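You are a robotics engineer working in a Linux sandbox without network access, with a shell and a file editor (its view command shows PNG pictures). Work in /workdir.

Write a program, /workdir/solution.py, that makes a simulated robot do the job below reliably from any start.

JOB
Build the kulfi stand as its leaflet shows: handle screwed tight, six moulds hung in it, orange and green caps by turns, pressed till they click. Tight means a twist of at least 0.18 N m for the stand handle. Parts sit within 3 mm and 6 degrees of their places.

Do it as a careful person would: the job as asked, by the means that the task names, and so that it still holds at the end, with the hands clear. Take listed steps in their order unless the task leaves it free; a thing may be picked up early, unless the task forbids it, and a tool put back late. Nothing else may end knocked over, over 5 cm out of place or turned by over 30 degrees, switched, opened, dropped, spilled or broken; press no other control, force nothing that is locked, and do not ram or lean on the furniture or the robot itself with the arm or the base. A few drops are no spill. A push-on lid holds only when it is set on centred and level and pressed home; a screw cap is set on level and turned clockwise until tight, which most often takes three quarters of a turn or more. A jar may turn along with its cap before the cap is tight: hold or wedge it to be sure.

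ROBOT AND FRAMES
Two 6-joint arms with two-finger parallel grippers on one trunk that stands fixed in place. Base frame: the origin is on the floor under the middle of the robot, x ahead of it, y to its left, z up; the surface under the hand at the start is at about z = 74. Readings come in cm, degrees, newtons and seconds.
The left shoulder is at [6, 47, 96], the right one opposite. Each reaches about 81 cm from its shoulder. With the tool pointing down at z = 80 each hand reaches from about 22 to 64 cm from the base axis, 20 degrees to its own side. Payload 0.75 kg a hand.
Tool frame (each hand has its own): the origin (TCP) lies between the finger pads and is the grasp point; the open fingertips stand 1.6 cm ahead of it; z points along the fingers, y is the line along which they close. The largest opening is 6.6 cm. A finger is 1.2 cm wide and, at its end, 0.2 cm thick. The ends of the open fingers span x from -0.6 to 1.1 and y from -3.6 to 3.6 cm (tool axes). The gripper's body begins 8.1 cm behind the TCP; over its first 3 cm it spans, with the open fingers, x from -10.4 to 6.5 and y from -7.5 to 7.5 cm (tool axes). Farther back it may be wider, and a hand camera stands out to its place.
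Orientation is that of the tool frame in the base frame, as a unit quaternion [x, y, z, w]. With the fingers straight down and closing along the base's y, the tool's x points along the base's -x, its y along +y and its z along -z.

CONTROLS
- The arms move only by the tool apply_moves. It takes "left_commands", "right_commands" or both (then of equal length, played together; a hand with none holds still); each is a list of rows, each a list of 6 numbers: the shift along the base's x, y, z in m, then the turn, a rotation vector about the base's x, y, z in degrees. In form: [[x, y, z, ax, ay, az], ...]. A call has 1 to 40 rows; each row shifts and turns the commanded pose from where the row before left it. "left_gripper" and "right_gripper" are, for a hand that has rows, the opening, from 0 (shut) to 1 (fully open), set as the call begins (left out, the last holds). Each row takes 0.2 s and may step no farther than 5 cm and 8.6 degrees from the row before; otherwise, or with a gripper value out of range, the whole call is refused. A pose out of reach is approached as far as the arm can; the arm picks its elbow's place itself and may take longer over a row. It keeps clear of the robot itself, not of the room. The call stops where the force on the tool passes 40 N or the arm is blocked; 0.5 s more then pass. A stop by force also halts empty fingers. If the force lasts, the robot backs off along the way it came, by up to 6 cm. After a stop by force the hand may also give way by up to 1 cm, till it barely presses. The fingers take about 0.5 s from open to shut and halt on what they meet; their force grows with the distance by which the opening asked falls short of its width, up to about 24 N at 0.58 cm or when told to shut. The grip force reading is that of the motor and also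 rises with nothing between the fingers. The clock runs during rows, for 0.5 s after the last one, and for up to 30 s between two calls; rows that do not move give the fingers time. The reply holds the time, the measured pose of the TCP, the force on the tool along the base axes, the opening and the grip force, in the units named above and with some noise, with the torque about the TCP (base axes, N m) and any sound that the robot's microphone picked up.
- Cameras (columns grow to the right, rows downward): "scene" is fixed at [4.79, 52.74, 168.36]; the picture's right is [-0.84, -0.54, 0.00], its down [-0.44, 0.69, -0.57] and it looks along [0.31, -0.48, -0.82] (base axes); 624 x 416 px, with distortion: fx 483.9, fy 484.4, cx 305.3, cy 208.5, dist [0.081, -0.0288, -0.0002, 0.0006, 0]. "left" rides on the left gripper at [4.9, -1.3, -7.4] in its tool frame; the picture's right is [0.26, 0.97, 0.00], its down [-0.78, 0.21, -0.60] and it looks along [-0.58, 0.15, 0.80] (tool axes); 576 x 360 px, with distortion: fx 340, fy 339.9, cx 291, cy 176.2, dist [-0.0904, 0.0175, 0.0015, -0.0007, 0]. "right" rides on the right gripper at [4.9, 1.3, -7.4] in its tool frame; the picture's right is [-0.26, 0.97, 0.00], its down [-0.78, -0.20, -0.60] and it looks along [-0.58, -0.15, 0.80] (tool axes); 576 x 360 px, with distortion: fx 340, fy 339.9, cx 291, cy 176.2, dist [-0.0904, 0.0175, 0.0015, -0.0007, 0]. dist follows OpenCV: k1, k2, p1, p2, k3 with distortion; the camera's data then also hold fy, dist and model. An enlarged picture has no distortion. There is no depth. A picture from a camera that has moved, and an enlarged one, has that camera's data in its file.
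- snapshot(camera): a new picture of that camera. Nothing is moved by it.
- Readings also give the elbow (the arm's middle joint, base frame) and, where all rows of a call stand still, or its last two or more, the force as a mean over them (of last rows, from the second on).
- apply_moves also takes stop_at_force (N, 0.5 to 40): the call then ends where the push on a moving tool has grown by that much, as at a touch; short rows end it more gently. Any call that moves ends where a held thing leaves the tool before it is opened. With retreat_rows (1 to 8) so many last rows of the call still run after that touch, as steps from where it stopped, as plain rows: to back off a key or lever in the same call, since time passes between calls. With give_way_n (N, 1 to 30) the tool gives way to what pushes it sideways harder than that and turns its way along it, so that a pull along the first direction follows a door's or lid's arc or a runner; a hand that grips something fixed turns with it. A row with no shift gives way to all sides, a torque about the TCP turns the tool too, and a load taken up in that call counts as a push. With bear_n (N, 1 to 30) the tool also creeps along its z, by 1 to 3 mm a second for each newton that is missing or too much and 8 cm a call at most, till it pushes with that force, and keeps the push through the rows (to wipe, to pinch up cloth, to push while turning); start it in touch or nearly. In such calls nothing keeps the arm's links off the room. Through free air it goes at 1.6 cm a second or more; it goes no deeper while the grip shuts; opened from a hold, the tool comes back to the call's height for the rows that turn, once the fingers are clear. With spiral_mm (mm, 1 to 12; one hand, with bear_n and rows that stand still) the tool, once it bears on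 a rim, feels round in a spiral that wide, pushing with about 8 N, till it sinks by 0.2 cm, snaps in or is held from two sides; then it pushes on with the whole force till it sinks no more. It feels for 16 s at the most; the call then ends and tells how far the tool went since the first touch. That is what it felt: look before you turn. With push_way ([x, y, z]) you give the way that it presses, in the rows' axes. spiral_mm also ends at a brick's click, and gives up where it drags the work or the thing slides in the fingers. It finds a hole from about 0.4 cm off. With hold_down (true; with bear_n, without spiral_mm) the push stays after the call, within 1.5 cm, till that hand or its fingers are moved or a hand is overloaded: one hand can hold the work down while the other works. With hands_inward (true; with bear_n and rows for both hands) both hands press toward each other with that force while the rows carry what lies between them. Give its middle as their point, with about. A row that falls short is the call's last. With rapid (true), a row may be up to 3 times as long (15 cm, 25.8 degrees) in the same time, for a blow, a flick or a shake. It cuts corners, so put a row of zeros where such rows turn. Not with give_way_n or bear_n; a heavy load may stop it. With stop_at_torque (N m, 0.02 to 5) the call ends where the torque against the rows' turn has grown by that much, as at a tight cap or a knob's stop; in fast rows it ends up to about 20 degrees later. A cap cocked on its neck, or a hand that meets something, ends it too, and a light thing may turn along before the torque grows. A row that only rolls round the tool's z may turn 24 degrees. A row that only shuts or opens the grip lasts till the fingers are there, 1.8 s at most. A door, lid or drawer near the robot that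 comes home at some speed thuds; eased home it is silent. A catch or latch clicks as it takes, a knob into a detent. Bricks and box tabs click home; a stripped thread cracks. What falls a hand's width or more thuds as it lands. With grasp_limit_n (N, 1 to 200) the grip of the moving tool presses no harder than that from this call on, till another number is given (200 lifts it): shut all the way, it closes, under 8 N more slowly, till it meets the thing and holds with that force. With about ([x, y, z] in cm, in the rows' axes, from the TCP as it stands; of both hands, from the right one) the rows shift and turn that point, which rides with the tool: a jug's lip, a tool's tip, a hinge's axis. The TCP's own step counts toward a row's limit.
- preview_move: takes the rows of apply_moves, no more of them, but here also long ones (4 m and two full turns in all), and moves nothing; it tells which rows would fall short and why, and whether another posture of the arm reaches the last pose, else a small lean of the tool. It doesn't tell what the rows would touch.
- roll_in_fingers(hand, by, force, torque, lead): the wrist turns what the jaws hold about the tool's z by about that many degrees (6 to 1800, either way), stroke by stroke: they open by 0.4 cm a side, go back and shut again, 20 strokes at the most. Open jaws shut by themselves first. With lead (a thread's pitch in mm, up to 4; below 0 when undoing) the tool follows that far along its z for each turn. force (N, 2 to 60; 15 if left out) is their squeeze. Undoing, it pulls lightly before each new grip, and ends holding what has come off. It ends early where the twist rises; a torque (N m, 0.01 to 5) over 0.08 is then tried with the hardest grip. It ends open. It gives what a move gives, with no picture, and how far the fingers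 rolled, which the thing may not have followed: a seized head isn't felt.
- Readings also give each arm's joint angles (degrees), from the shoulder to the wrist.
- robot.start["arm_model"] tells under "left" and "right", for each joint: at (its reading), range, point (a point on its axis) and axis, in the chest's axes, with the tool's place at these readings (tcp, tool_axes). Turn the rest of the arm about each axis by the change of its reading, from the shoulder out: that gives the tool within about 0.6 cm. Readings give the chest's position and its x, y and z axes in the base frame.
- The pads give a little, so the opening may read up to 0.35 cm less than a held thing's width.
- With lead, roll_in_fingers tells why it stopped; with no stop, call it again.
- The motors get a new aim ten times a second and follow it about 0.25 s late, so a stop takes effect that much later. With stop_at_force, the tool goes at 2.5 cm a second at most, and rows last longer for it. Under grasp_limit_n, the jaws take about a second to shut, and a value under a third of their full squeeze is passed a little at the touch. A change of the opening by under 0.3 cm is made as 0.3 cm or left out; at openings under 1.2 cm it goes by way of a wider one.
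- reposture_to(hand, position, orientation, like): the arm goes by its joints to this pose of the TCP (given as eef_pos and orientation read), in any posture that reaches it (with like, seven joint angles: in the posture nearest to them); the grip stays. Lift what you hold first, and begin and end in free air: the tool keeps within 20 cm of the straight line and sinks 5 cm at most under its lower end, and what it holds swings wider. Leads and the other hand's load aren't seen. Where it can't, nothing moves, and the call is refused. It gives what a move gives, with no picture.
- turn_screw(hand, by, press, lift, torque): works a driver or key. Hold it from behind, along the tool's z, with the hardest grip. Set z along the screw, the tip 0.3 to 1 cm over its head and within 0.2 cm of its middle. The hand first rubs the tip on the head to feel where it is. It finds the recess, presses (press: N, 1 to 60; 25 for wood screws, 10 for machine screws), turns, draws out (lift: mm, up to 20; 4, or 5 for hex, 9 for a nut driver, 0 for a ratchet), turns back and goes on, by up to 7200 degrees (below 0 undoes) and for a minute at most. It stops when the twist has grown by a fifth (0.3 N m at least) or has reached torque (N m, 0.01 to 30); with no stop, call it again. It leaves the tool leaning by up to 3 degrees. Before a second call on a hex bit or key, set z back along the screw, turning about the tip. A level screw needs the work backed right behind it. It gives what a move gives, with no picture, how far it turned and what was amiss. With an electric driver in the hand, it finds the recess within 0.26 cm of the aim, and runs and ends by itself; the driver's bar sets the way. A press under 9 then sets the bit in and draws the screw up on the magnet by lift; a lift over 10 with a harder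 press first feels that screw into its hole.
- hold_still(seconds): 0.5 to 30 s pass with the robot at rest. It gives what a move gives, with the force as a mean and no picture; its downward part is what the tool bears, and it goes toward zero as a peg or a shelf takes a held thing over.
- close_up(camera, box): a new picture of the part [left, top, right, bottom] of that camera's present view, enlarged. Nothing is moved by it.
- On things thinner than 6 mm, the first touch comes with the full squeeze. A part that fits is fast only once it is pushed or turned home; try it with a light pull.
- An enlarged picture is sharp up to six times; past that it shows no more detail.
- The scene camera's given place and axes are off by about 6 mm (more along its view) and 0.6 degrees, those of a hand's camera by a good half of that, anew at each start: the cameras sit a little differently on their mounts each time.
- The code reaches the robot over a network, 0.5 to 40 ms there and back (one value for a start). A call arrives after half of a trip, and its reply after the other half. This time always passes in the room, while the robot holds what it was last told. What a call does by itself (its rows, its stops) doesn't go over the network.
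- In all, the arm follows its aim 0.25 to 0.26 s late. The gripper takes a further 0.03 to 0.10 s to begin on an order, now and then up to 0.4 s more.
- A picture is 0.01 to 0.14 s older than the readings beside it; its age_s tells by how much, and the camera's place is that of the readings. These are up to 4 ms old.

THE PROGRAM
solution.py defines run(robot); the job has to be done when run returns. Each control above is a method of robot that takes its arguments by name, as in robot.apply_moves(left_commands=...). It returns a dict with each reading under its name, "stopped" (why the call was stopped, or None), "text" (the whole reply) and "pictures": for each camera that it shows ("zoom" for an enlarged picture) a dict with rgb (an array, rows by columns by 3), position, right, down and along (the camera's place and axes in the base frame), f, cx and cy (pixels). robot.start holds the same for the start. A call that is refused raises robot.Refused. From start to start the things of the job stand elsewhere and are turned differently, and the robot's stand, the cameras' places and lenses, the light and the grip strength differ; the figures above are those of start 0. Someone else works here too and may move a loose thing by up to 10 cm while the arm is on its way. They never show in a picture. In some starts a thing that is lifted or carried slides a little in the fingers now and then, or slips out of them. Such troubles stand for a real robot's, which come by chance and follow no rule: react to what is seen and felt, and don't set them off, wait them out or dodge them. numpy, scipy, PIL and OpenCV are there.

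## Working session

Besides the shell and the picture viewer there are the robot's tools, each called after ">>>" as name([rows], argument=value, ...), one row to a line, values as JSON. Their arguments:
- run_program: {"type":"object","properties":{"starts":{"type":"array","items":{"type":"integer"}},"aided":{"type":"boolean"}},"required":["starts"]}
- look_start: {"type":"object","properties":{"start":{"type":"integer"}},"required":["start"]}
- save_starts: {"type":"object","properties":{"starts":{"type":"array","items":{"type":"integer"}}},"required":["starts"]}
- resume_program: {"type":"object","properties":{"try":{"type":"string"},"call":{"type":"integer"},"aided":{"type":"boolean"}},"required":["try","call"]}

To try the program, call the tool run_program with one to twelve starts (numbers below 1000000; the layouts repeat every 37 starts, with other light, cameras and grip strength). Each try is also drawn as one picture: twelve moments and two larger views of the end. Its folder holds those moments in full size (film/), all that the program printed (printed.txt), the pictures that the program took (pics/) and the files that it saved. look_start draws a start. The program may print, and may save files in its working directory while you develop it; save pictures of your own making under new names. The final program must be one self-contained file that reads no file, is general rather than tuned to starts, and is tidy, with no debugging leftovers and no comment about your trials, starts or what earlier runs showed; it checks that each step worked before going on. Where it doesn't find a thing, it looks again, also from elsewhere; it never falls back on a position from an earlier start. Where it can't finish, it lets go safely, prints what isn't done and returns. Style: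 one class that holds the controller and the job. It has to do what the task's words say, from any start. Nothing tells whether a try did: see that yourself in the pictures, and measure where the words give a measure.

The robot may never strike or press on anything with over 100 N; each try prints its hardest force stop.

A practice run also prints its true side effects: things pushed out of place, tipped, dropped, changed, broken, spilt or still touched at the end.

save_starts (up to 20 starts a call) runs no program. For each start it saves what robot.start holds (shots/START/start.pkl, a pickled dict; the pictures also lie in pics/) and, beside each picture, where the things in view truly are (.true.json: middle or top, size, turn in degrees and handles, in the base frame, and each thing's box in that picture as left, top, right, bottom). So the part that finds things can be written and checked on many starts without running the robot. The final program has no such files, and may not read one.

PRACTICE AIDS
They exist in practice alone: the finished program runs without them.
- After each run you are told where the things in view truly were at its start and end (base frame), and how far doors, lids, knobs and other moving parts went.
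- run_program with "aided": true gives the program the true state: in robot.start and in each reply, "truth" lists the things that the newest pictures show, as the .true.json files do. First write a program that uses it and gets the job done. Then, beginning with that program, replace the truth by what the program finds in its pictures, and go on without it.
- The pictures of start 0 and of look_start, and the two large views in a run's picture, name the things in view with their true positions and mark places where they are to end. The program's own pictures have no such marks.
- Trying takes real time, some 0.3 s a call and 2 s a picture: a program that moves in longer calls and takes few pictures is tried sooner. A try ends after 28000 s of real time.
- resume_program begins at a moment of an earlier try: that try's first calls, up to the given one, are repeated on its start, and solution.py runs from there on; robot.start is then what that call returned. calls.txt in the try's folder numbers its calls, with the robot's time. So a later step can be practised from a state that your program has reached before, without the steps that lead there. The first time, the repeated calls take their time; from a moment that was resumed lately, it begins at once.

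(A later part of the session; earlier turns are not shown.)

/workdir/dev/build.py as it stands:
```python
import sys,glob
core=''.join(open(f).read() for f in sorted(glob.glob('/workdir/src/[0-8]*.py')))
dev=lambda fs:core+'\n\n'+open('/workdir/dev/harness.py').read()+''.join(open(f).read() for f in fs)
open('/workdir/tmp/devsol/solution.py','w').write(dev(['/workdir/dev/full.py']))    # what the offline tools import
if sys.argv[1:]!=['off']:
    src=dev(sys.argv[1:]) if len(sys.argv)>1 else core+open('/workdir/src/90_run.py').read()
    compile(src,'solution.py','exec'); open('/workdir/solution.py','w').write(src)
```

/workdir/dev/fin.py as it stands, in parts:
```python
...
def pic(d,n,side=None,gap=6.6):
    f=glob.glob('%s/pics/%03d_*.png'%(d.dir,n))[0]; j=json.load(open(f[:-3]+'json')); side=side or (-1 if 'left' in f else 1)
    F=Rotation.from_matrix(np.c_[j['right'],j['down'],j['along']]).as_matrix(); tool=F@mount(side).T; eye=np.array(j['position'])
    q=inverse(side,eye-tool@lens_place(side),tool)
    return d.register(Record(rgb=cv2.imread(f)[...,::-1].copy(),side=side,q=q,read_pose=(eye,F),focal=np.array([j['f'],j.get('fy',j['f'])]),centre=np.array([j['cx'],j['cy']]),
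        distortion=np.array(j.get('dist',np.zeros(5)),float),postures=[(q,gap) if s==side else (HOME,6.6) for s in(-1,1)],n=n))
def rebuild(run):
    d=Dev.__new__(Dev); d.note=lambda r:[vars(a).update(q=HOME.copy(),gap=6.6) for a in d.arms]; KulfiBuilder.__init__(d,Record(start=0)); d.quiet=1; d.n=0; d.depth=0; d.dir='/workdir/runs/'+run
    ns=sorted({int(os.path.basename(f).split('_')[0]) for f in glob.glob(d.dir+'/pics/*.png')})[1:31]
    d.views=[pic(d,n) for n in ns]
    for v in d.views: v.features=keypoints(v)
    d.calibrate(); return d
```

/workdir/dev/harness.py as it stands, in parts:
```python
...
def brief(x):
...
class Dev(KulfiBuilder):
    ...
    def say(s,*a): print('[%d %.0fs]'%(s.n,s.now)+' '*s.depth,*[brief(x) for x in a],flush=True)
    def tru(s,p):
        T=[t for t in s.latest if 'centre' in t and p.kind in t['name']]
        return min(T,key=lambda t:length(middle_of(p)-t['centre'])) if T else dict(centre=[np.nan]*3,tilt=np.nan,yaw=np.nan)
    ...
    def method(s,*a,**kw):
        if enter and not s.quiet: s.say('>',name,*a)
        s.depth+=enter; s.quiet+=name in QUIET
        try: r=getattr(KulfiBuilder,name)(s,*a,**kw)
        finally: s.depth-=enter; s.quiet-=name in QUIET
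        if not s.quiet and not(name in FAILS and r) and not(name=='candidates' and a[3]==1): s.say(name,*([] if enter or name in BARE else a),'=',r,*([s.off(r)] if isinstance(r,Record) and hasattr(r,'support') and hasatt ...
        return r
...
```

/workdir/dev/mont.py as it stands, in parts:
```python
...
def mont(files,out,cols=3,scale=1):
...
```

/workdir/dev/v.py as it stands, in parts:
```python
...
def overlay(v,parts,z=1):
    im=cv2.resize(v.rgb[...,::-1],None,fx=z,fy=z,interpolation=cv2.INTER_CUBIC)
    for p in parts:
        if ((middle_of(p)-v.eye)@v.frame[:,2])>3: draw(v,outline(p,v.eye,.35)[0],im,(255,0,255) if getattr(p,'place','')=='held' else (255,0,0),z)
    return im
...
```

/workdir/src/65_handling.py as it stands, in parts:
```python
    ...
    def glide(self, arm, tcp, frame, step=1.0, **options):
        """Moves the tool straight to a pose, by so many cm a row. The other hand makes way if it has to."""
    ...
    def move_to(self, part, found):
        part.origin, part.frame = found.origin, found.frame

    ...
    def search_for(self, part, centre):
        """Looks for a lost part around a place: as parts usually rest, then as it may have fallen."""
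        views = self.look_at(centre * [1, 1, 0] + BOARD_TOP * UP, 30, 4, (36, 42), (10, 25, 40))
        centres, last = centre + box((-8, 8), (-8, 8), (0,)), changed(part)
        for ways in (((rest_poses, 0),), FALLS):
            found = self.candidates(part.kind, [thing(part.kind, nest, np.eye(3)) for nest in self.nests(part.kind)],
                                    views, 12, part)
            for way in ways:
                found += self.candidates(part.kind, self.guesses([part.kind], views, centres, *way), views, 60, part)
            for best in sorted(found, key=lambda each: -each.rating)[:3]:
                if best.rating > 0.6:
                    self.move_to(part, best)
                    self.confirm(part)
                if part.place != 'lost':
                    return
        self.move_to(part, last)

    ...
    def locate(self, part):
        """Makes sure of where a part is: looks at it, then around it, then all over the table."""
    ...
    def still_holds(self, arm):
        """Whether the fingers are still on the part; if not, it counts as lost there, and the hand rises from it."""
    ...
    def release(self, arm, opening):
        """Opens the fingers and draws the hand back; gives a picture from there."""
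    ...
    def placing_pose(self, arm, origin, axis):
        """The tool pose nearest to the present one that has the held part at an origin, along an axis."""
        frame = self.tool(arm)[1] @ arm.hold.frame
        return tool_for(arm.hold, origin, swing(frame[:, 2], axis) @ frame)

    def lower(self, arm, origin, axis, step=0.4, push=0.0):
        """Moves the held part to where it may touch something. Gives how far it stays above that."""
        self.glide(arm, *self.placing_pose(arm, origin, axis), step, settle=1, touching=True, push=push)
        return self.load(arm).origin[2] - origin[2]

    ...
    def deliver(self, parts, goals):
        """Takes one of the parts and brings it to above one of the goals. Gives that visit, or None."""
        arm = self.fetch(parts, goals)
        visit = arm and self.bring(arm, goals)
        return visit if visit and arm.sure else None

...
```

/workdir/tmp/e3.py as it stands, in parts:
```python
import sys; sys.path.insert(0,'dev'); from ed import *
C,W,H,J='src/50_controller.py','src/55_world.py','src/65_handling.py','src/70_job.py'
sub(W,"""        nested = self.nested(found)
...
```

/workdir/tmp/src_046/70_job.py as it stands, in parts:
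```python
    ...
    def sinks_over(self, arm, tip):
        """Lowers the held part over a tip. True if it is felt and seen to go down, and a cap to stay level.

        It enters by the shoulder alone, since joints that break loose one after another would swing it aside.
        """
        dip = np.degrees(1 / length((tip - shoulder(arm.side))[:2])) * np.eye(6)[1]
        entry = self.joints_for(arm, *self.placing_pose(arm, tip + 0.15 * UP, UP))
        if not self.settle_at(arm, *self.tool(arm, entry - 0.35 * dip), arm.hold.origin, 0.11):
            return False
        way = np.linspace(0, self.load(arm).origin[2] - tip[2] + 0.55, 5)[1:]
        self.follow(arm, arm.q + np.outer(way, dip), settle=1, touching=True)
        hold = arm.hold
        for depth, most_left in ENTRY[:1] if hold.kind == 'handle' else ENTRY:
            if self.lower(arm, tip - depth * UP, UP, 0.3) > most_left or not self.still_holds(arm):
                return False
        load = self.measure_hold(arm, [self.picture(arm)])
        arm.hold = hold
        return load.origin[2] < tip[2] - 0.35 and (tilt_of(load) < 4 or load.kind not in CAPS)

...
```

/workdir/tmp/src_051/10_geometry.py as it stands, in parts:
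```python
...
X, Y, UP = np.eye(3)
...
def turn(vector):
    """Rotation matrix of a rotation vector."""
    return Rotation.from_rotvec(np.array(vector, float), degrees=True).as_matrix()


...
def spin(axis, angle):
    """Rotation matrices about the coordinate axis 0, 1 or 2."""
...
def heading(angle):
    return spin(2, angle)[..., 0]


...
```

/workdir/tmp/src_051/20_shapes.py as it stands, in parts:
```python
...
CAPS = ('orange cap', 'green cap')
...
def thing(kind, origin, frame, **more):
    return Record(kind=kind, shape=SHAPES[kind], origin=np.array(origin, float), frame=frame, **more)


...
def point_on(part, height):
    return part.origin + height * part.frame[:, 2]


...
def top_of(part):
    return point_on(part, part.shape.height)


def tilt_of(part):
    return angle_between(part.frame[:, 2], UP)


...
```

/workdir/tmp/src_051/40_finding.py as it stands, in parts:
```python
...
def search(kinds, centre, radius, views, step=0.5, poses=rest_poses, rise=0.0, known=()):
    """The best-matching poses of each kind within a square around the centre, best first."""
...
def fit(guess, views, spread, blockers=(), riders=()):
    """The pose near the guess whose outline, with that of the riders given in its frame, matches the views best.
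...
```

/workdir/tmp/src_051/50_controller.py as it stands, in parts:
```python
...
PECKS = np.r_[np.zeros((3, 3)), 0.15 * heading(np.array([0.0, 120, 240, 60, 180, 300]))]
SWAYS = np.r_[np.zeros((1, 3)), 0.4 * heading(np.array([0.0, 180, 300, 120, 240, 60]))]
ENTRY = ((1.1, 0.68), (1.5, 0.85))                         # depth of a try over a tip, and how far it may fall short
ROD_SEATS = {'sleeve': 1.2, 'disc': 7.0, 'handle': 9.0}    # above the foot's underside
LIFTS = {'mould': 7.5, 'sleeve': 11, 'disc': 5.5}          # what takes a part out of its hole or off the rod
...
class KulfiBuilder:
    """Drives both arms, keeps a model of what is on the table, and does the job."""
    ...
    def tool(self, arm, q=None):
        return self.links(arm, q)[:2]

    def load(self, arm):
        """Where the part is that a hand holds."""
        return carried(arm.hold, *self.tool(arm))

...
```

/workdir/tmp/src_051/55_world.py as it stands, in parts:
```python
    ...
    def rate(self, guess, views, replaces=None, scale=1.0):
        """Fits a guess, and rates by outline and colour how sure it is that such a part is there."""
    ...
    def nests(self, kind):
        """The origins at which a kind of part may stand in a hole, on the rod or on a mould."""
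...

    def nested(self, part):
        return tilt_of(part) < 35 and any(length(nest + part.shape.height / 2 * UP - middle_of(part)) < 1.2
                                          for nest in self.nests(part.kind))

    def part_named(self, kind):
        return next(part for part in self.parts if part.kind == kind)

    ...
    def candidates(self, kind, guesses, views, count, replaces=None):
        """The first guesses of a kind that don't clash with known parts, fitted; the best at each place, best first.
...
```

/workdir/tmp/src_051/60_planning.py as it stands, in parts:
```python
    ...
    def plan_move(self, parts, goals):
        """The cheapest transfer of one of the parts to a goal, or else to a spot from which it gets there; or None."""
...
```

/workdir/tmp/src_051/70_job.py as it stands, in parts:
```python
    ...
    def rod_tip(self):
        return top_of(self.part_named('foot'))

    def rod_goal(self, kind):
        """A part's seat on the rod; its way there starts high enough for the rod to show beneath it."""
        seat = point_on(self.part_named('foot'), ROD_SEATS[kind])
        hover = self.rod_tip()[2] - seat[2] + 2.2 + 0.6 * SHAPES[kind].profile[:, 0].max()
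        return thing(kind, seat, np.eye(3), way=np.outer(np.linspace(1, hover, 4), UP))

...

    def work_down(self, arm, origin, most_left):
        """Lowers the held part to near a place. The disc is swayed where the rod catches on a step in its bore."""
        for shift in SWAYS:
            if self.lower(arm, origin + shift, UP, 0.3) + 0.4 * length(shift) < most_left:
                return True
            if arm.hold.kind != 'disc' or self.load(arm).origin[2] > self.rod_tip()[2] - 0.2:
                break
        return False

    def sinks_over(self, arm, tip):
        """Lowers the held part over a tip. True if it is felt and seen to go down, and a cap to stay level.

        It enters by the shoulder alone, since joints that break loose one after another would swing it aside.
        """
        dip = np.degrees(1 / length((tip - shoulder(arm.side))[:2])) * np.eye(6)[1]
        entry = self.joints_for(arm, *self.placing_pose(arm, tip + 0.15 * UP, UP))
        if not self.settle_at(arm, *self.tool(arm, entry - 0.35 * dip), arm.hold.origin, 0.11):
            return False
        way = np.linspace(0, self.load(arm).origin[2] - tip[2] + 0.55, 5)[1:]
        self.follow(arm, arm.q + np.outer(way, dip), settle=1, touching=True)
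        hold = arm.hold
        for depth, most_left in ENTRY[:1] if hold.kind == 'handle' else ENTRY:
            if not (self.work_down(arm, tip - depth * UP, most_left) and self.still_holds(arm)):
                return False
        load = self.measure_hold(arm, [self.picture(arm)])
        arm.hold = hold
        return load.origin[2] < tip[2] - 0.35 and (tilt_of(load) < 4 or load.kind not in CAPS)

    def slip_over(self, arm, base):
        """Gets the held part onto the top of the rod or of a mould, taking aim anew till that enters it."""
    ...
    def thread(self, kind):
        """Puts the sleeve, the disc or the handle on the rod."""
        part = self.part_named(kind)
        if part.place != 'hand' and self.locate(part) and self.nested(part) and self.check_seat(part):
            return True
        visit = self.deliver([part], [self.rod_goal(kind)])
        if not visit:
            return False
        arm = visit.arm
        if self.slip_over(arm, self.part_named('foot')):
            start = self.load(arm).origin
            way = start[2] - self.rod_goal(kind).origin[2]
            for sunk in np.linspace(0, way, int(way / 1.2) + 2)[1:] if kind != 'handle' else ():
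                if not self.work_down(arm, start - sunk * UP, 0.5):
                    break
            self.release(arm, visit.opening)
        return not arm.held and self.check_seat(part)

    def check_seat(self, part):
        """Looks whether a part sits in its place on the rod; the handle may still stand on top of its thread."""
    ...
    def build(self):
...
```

View /workdir/tmp/a.png

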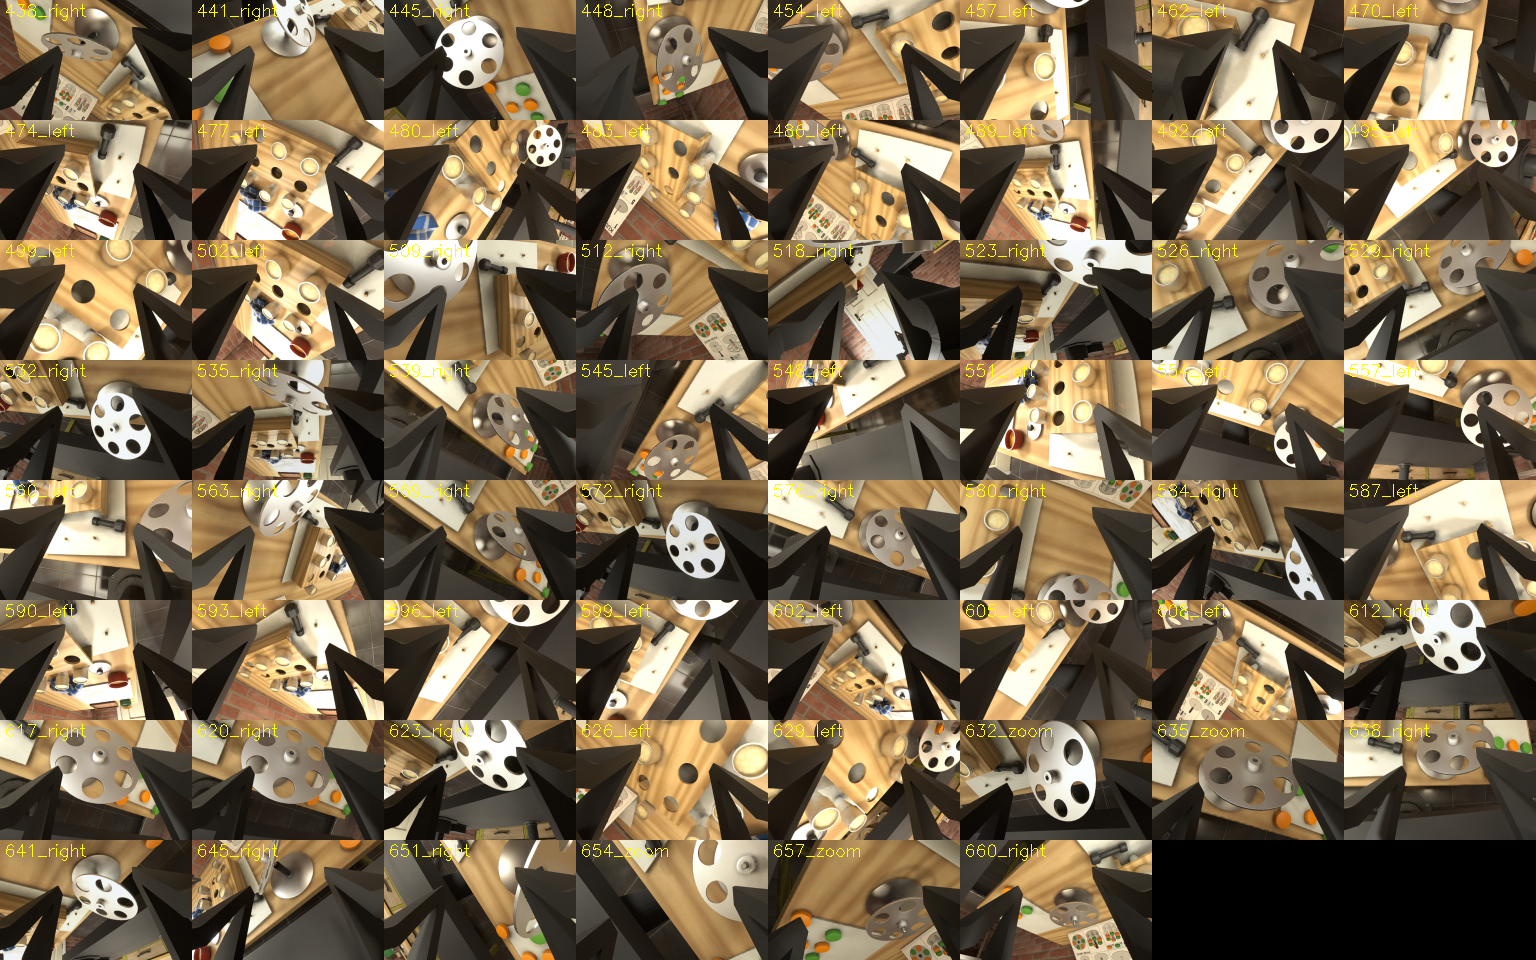

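```bash
cd /workdir && sed -n 1,50p src/55_world.py; for f in rate candidates guesses obstacles others; do grep -n "    def $f(" -A24 src/5*.py src/60*.py | cut -d- -f3- | awk 'NR>1 && /^    def /{exit} {print}'; done; grep -n "^def loose_spread" -A10 src/*.py | cut -d- -f3-;  grep -n "    def spots_of" -A24 src/60*.py | cut -d- -f2-
```

```text
    # ------------------------------------------------------------ what is where

    def ground(self, points):
        """Height of the table or board under points."""
        return np.where(over_board(self.rack, points) | over_board(self.cap_board, points), BOARD_TOP, TABLE)

    def height_of(self, part):
        """How far a part is above the table or board."""
        skin = skin_of(part)
        return (skin[:, 2] - self.ground(skin)).min()

    def others(self, *but):
        """The parts that lie or stand somewhere, and the rack."""
        return [part for part in [self.rack, *self.parts]
                if part.place not in UNPLACED and not any(part is each for each in but)]

    def blockers(self, part, *but):
        """Bodies that may hide the part."""
        return self.leaflet + bodies_of(other for other in self.others(part, *but)
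                                        if length((other.origin - part.origin)[:2]) < 30)

    def obstacles(self, *but):
        return np.concatenate([self.scenery] + [skin_of(part) for part in self.others(*but)])

    def rate(self, guess, views, replaces=None, scale=1.0):
        """Fits a guess, and rates by outline and colour how sure it is that such a part is there."""
        blockers = self.blockers(guess, replaces)
        found = fit(guess, views, scale * loose_spread(guess), blockers)
        if found.kind in CAPS and 0.4 < found.support < 0.76 and middle_of(found)[2] < BOARD_TOP + 1.5:
            found = max([found] + [fit(each, views, 0.7 * loose_spread(each), blockers) for each in over_edge(found)],
                        key=lambda each: each.support)
        found.rating = (found.support * (0.4 + 0.6 * min(1, 1.4 * tint_of(found, views, blockers)))
                        * found.evidence / (found.evidence + 8) / SURE[found.kind])
        if self.overlaps(found, replaces) or not self.rests(found, replaces):
            found.rating = 0.0
        return found

    def rests(self, found, replaces):
        """Whether something bears a part where it is found."""
        skin = skin_of(found)
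        lowest = skin[:, 2].min()
        if lowest < TABLE - 0.6 or (middle_of(found) - self.table_edge.origin) @ self.table_edge.frame[:, 0] < -0.5:
            return False
        return lowest < BOARD_TOP + 1.2 or self.nested(found) or any(
            distance_to(body, skin).min() < 0.5 for body in bodies_of(self.others(replaces)))

    def holes(self):
        """The middles of the holes in which moulds may hang: the rack's, then the disc's once that is screwed down."""
        return np.concatenate([np.array([middle for middle, _ in each.shape.holes]) @ each.frame.T + each.origin
                               for each in [self.rack] + (self.fitted('disc') if self.tight else [])])
src/55_world.py:25:    def rate(self, guess, views, replaces=None, scale=1.0):
        """Fits a guess, and rates by outline and colour how sure it is that such a part is there."""
        blockers = self.blockers(guess, replaces)
        found = fit(guess, views, scale * loose_spread(guess), blockers)
        if found.kind in CAPS and 0.4 < found.support < 0.76 and middle_of(found)[2] < BOARD_TOP + 1.5:
            found = max([found] + [fit(each, views, 0.7 * loose_spread(each), blockers) for each in over_edge(found)],
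                        key=lambda each: each.support)
        found.rating = (found.support * (0.4 + 0.6 * min(1, 1.4 * tint_of(found, views, blockers)))
                        * found.evidence / (found.evidence + 8) / SURE[found.kind])
        if self.overlaps(found, replaces) or not self.rests(found, replaces):
            found.rating = 0.0
        return found

src/55_world.py:104:    def candidates(self, kind, guesses, views, count, replaces=None):
        """The first guesses of a kind that don't clash with known parts, fitted; the best at each place, best first.

        Doubtful ones are fitted again from either side, since a highlight or a shadow may pass for an edge.
        """
        def rated(guess, aside=0.0, scale=1.0):
            guess = nudged(guess, np.r_[aside * resting_frame(guess.frame[:, 2])[:, 1], 0, 0, 0])
            return self.rate(guess, views_of(middle_of(guess), views, 8), replaces, scale)

        tries = []
        for guess in guesses:
            if len(tries) < count and guess.kind == kind and not self.overlaps(guess, replaces) and not any(
                    length(middle_of(guess) - middle_of(found)) < 2 and found.rating > 1 for _, found in tries):
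                tries.append((guess, rated(guess)))
        tries.sort(key=lambda pair: -pair[1].rating)
        again = [rated(*start) for guess, found in [pair for pair in tries if 0.35 < pair[1].rating < 1][:10]
                 for start in ((guess, -0.55, 0.6), (guess, 0.55, 0.6), (found, -0.8, 0.4), (found, 0.8, 0.4),
                               (found, 0, 2.2))]
        finds = sorted([found for _, found in tries] + again, key=lambda found: -found.rating)
        middles = np.array([middle_of(found) for found in finds])
        return [found for k, found in enumerate(finds) if (length(middles[:k] - middles[k]) > 2).all()]

src/55_world.py:90:    def guesses(self, kinds, views, centres, poses=rest_poses, rise=0.0):
        """Poses that match the views in the squares around the centres, best first.

        What known things explain is left out, unless the part is sought on top of them.
        """
        found, known = [], [body.corners for body in self.leaflet]
        known += patches_of([self.cap_board, *self.others()]) if self.parts and not rise else []
        for centre in centres:
            best = views_of(np.array([*centre[:2], TABLE + 2 + rise]), views, 6)
            guesses = search(kinds, centre, 8, best, 0.5, poses, rise, known) if best else []
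            found += ranked([guess for guess in guesses if guess.kind != 'mould'
                             or abs(self.height_of(guess) - rise) < 0.6])[:80 * len(kinds)]
        return ranked(found)

src/55_world.py:22:    def obstacles(self, *but):
        return np.concatenate([self.scenery] + [skin_of(part) for part in self.others(*but)])

src/55_world.py:12:    def others(self, *but):
        """The parts that lie or stand somewhere, and the rack."""
        return [part for part in [self.rack, *self.parts]
                if part.place not in UNPLACED and not any(part is each for each in but)]

src/40_finding.py:237:def loose_spread(part, shift=0.35):
    """Uncertainty of a thing found at rest."""
    lean = 6.5 if part.kind in CAPS or tilt_of(part) > 10 else 0.1 if part.shape.wires else 1
    yaw = 1 if part.shape.wires else 2.5 if part.kind == 'disc' else 0.01
    return block_diag(np.diag([shift, shift, 0.4]), resting_frame(part.frame[:, 2]) * [lean, lean, yaw])


def tint_of(part, views, blockers=()):
    """How well the part has its kind's colour in the views, from 0 to 1."""
    if not shows_colour(part):
        return 1.0
99:    def spots_of(self, part):
        """Where a part is, as spots to take it from; either end of a lying sleeve may be its top."""
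        way = self.way_out(part)
        poses = [(part.origin, part.frame if part.kind == 'disc' else resting_frame(part.frame[:, 2]))]
        if part.kind == 'sleeve':
            poses.append((top_of(part), resting_frame(-part.frame[:, 2])))
        return [thing(part.kind, *pose, way=way, misses=part.misses) for pose in poses]

    def visits(self, arm, hold, spots):
        """The ways to have a held thing at one of the spots that the joints allow, cheapest first.

        Each has the postures on the way in with open fingers, and those on the way out with the thing.
        """
        found = []
        for spot in spots:
            tcps, tools = tool_for(hold, spot.origin, spot.frame @ spin(2, np.arange(0, 360, 15.0)))
            places = np.concatenate([tcps[:, None] - BACK[:, None] * tools[:, None, :, 2], tcps[:, None] + spot.way], 1)
            qs = self.joints_for(arm, places, tools[:, None])
            spare = joint_room(qs).min(1)
            cost = (0.008 * angle_between(tools[:, :, 2], -UP) + 4 * tools[:, 2, 1] ** 2
                    + np.maximum(2 - spare / 7, 0) ** 2 + 0.001 * length(qs[:, 0] - HOME) + getattr(spot, 'cost', 0)
                    + getattr(spot, 'misses', 0) * self.chance.exponential(1.5, len(qs)))
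            found += [Record(arm=arm, hold=hold, spot=spot, cost=cost[k], tcp=tcps[k], frame=tools[k],
                             empty=qs[k, :len(BACK)], laden=qs[k, len(BACK):])
                      for k in np.flatnonzero((spare > 1) & (np.ptp(qs, axis=1).max(1) < 90))]
```

```bash
cd /workdir && cat > tmp/e.py <<'E'
import sys; sys.path.insert(0,'dev'); from ed import *
method('src/70_job.py','work_down','')
sub('src/70_job.py',"            if not (self.work_down(arm, tip - depth * UP, most_left) and self.still_holds(arm)):","            if self.lower(arm, tip - depth * UP, UP, 0.3) > most_left or not self.still_holds(arm):")
sub('src/70_job.py',"True if it is felt and seen to go down, and a cap to stay level.","True if it is felt and seen to go down, and to stay level enough.")
sub('src/70_job.py',"(tilt_of(load) < 4 or load.kind not in CAPS)","tilt_of(load) < MOST_TILT.get(load.kind, 90)")
sub('src/50_controller.py',"ROD_SEATS = {","MOST_TILT = {'disc': 7, **dict.fromkeys(CAPS, 4)}          # of a part that has gone over a tip\nROD_SEATS = {")
method('src/70_job.py','thread','''    def work_down(self, arm):
        """Lowers the held part along the rod, swaying it where it catches. False if the rod doesn't guide it yet."""
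        start = self.load(arm).origin
        way = start[2] - self.rod_goal(arm.held.kind).origin[2]
        for sunk in np.linspace(0, way, int(way / 1.2) + 2)[1:]:
            if self.lower(arm, start - sunk * UP, UP) > 0.5:
                if self.load(arm).origin[2] > self.rod_tip()[2] - GUIDED:
                    return False
                if all(self.lower(arm, start - sunk * UP + shift, UP) > 0.4 for shift in SWAYS):
                    break
        return True

    def thread(self, kind):
        """Puts the sleeve, the disc or the handle on the rod."""
        part = self.part_named(kind)
        if part.place != 'hand' and self.locate(part) and self.nested(part) and self.check_seat(part):
            return True
        visit = self.deliver([part], [self.rod_goal(kind)])
        if not visit:
            return False
        arm, hover = visit.arm, self.tool(visit.arm)
        if self.slip_over(arm, self.part_named('foot')):
            if kind == 'handle' or self.work_down(arm):
                self.release(arm, visit.opening)
            else:
                self.glide(arm, *self.placing_pose(arm, self.load(arm).origin + LIFTS[kind] * UP, UP), settle=1)
        return not arm.held and self.check_seat(part)
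''')
sub('src/70_job.py',"        arm, hover = visit.arm, self.tool(visit.arm)\n        if self.slip_over(arm, self.part_named","        arm = visit.arm\n        if self.slip_over(arm, self.part_named")
sub('src/50_controller.py',"SWAYS = np.r_[np.zeros((1, 3)), 0.4 * heading(np.array([0.0, 180, 300, 120, 240, 60]))]","SWAYS = 0.35 * heading(np.array([0.0, 180, 270, 90]))")
E
python3 tmp/e.py; grep -n "def sight" -A22 src/70_job.py | cut -d- -f2- | sed -n 7,14p
cat > dev/t58.py <<'E'
"""depth below the rod tip (by readings) at each lower after slip_over=True"""
import re,glob,numpy as np,sys
num=lambda s:np.array([float(x) for x in s.split()])
for kind in ('sleeve','disc'):
  out=[]; tilts=[]
  for f in sorted(glob.glob('/workdir/runs/0*_start*/printed.txt')):
    if f.split('/')[3][:3] not in ('039','040','046','047','048'): continue
    on=False; after=False; last=None; t=None
    for l in open(f):
        if '> thread' in l: on=kind in l; after=False
        if not on: continue
        m=re.search(r'measure_hold = \w+\[.*?\] t(\S+)',l)
        if m: t=float(m[1])
        m=re.search(r'lower \[(.*?)\] += (\S+)',l)
        if m and not after: last=num(m[1])[2]+1.5
        if m and after and float(m[2])>0.5: out.append(round(last-num(m[1])[2]-float(m[2]),2))
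        if 'slip_over = True' in l: after=True; tilts.append(t)
        if 'thread =' in l: on=False
  print(kind,len(tilts),sorted(out),'tilts',sorted(tilts)[-6:])
E
python3 dev/t58.py
```

```text
        arm.hold.origin += disagreement @ self.tool(arm)[1]
        return seen

    def sinks_over(self, arm, tip):
        """Lowers the held part over a tip. True if it is felt and seen to go down, and to stay level enough.

        It enters by the shoulder alone, since joints that break loose one after another would swing it aside.
        """
sleeve 37 [np.float64(1.17), np.float64(1.31), np.float64(1.55), np.float64(1.77), np.float64(1.93), np.float64(2.35), np.float64(2.42), np.float64(2.61), np.float64(2.8), np.float64(3.77)] tilts [1.5, 1.9, 2.0, 2.5, 3.3, 7.8]
disc 47 [np.float64(0.61), np.float64(0.73), np.float64(0.81), np.float64(0.91), np.float64(1.26), np.float64(1.32), np.float64(1.34), np.float64(1.41), np.float64(1.45), np.float64(1.53), np.float64(1.54), np.float64(1.54), np.float64(1.55), np.float64(1.56), np.float64(1.56), np.float64(1.57), np.float64(1.57), np.float64(1.57), np.float64(1.58), np.float64(1.58), np.float64(1.58), np.float64(1.6), np.float64(1.6), np.float64(1.61), np.float64(1.61), np.float64(1.62), np.float64(1.62), np.float64(1.63), np.float64(1.63), np.float64(1.64), np.float64(1.64), np.float64(1.65), np.float64(1.65), np.float64(1.65), np.float64(2.54), np.float64(2.63), np.float64(2.65)] tilts [1.4, 1.6, 2.1, 2.3, 4.5, 11.8]
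```

```bash
cd /workdir && cat > tmp/e.py <<'E'
import sys; sys.path.insert(0,'dev'); from ed import *
method('src/70_job.py','work_down','''    def work_down(self, arm):
        """Lowers the held part along the rod till it catches. True if it may be let go there.

        The disc needs the rod deep in its hub to stay level; only then is it swayed to get it past a catch.
        """
        start, is_disc = self.load(arm).origin, arm.held.kind == 'disc'
        way = start[2] - self.rod_goal(arm.held.kind).origin[2]
        for origin in start - np.outer(np.linspace(0, way, int(way / 1.2) + 2)[1:], UP):
            if self.lower(arm, origin, UP) > 0.5:
                if is_disc and self.load(arm).origin[2] > self.rod_tip()[2] - 1.15:
                    return False
                if not (is_disc and any(self.lower(arm, origin + shift, UP) < 0.4 for shift in SWAYS)):
                    break
        return True
''')
sub('src/55_world.py',"    def nested(self, part):",'''    def nested_poses(self, kind):
        """The poses of a kind of part in its nests; the disc may also hang askew on the tip of the rod."""
        frames = spin(2, np.arange(0.0, 60, 15 if kind == 'disc' else 60))
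        poses = [thing(kind, nest, frame) for nest, frame in product(self.nests(kind), frames)]
        if poses and kind == 'disc':
            poses += [thing(kind, self.rod_tip() - 0.4 * UP, lean @ frame)
                      for lean, frame in product(turn(22 * heading(np.arange(0, 360, 45.0))), frames)]
        return poses

    def nested(self, part):''')
sub('src/65_handling.py','''            found = self.candidates(part.kind, [thing(part.kind, nest, np.eye(3)) for nest in self.nests(part.kind)],
                                    views, 12, part)
''','''            found = self.candidates(part.kind, self.nested_poses(part.kind), views, 60, part)
''')
E
python3 tmp/e.py; python3 dev/build.py off; cd dev; cat > t59.py <<'E'
from fin import *
import time
ims=[]
for run,side,foots,near,wide,conf in (('051_start141',1,(298,304),(36,-6),(438,441,445,448),(432,435)),('051_start140',-1,(290,293),(45,10),(379,382,385,388),(372,376))):
    f='/workdir/tmp/%s.pkl'%run
    d=rebuild(run)
    V=[pic(d,n,side) for n in foots]
    g=search(['foot'],np.r_[near,74.],8,V)[:3]
    foot=max((fit(x,V,np.diag([.6,.6,.3,.3,.3,0.01])) for x in g),key=lambda e:e.support); foot.place='fitted'; foot.misses=0
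    disc=thing('disc',top_of(foot),np.eye(3),place='lost',misses=0)
    d.parts=[foot,thing('sleeve',point_on(foot,1.2),np.eye(3),place='fitted',misses=0),disc]; print(run,foot.origin,foot.support)
    W=[pic(d,n,side) for n in wide]; t=time.time()
    F=d.candidates('disc',d.nested_poses('disc'),W,60,disc)
    print([(np.round(x.origin,2),round(tilt_of(x)),round(x.support,2),round(x.rating,2),d.nested(x)) for x in F],time.time()-t)
    d.move_to(disc,F[0]); C=[pic(d,n,side) for n in conf]
    F=d.candidates('disc',[disc],C,1,disc); x=d.rate(F[0],C,disc); print('confirm',np.round(x.origin,2),round(tilt_of(x)),round(x.support,2),round(x.rating,2),d.nested(x))
    ims+=[overlay(C[0],[x],576/C[0].rgb.shape[1])]
    d.move_to(disc,x); disc.place='confirmed'
    print(brief(d.plan_move([disc],[d.rod_goal('disc')])))
mont(ims,'/workdir/tmp/a.png',2)
E
python3 t59.py 2>&1 | tail -12
```

```text
051_start141 [36.21 -9.26 73.47] 0.23248034328490022
[(array([ 34.43, -11.5 ,  83.96]), 35, np.float64(0.82), np.float64(1.95), np.False_), (array([34.92, -9.31, 79.21]), 2, np.float64(0.09), np.float64(0.22), False)] 8.379384756088257
confirm [ 34.44 -11.4   83.95] 35 0.85 2.0 False
plan(0.72 visit(right lean-20 tilt15 az-132 c0.22 o4.0) -> visit(right lean-20 tilt20 az-135 c0.26 o4.0))
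051_start140 [45.26  9.97 74.19] 0.6563965149459126
[(array([45.27, 10.66, 84.14]), 35, np.float64(0.2), np.float64(0.48), False)] 11.829437971115112
confirm [45.21 11.02 83.93] 63 0.18 0.42 False
plan(1.06 visit(left lean-20 tilt43 az-132 c0.56 o4.0) -> visit(left lean-20 tilt20 az135 c0.26 o4.0))
```

```bash
cd /workdir && python3 - <<'E'
import sys; sys.path.insert(0,'dev'); from ed import *
sub('src/55_world.py',"turn(22 * heading(np.arange(0, 360, 45.0)))","turn(33 * heading(np.arange(0, 360, 30.0)))")
sub('src/55_world.py',"self.rod_tip() - 0.4 * UP, lean","self.rod_tip() - 0.3 * UP, lean")
E
python3 dev/build.py off; cd dev; sed -i 's/(298,304),(36,-6)/(429,432),(35,-10)/' t59.py; python3 t59.py 2>&1 | tail -12 | sed 's/np.float64//g'
```

```text
051_start141 [ 34.38 -11.34  74.28] 0.5429014562878788
[(array([ 34.35, -11.55,  83.87]), 35, (0.42), (1.0), True), (array([ 33.97, -11.9 ,  81.61]), 1, (0.12), (0.29), True)] 12.671984910964966
confirm [ 34.44 -11.4   83.95] 35 0.85 0.0 False
plan(0.72 visit(right lean-20 tilt15 az-132 c0.22 o4.0) -> visit(right lean-20 tilt20 az-135 c0.26 o4.0))
051_start140 [45.26  9.97 74.19] 0.6563965149459126
[(array([46.29, 10.67, 82.99]), 68, (0.85), (2.0), np.False_), (array([45.27, 10.66, 84.13]), 35, (0.21), (0.49), False)] 12.342914342880249
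confirm [46.32 10.7  82.94] 68 0.85 2.0 False
plan(1.39 visit(left lean-40 tilt29 az-153 c0.45 o4.0) -> visit(left lean-40 tilt40 az75 c0.46 o4.0))
```

View /workdir/tmp/a.png

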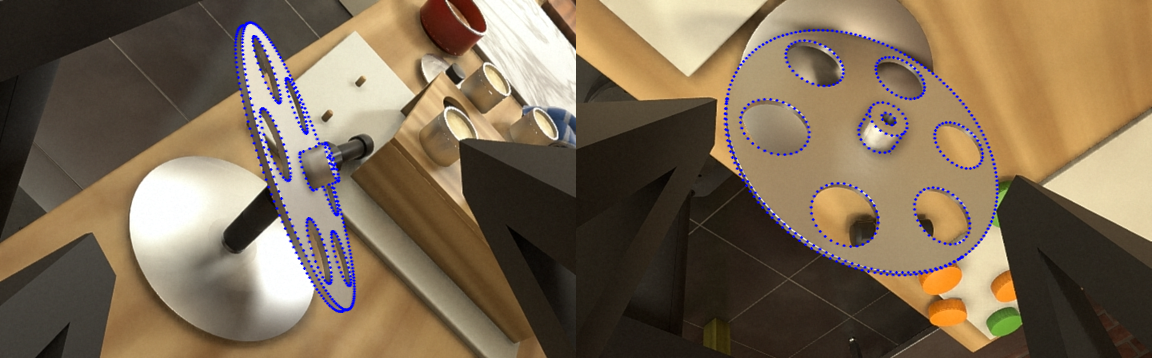

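```bash
cd /workdir && python3 - <<'E'
import sys; sys.path.insert(0,'dev'); from ed import *
sub('src/55_world.py',"return tilt_of(part) < 35 and any(","return tilt_of(part) < 45 and any(")
sub('src/70_job.py',"        if part.place != 'hand' and self.locate(part) and self.nested(part) and self.check_seat(part):\n","        on_rod = part.place != 'hand' and self.locate(part) and self.nested(part)\n        if on_rod and tilt_of(part) < 10 and self.check_seat(part):\n")
E
cat > dev/x13.py <<'E'
class Done(Exception): pass
class Rep(Full):
    def work_down(s,arm):
        if arm.held.kind=='disc' and getattr(s,'reps',0)==3 and not hasattr(s,'cocked'):
            s.cocked=1; s.say('INJECT cock')
            o=np.r_[s.load(arm).origin[:2],s.rod_tip()[2]-0.3]; y=s.tool(arm)[1][:,1]
            for a in (0,8,16,24): KulfiBuilder.lower(s,arm,o,turn(a*y)@UP)
            return True
        r=super().work_down(arm); s.say('work_down =',r); return r
    def steps_left(s):
        d=s.part_named('disc')
        if d.place=='fitted':
            s.reps=getattr(s,'reps',0)+1; s.say('RESULT',s.reps,str(s.tru(d)['centre']),str(s.tru(s.part_named('foot'))['centre']))
            if s.reps==4: raise Done
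            d.place='confirmed'; s.deliver([d],[s.rod_goal('disc')])
        return super().steps_left()
def experiment(d):
    d.__class__=Rep; d.last_ck=0
    try: d.build()
    except Done: pass
E
python3 dev/build.py dev/full.py dev/x13.py
```

```text
(no output)
```

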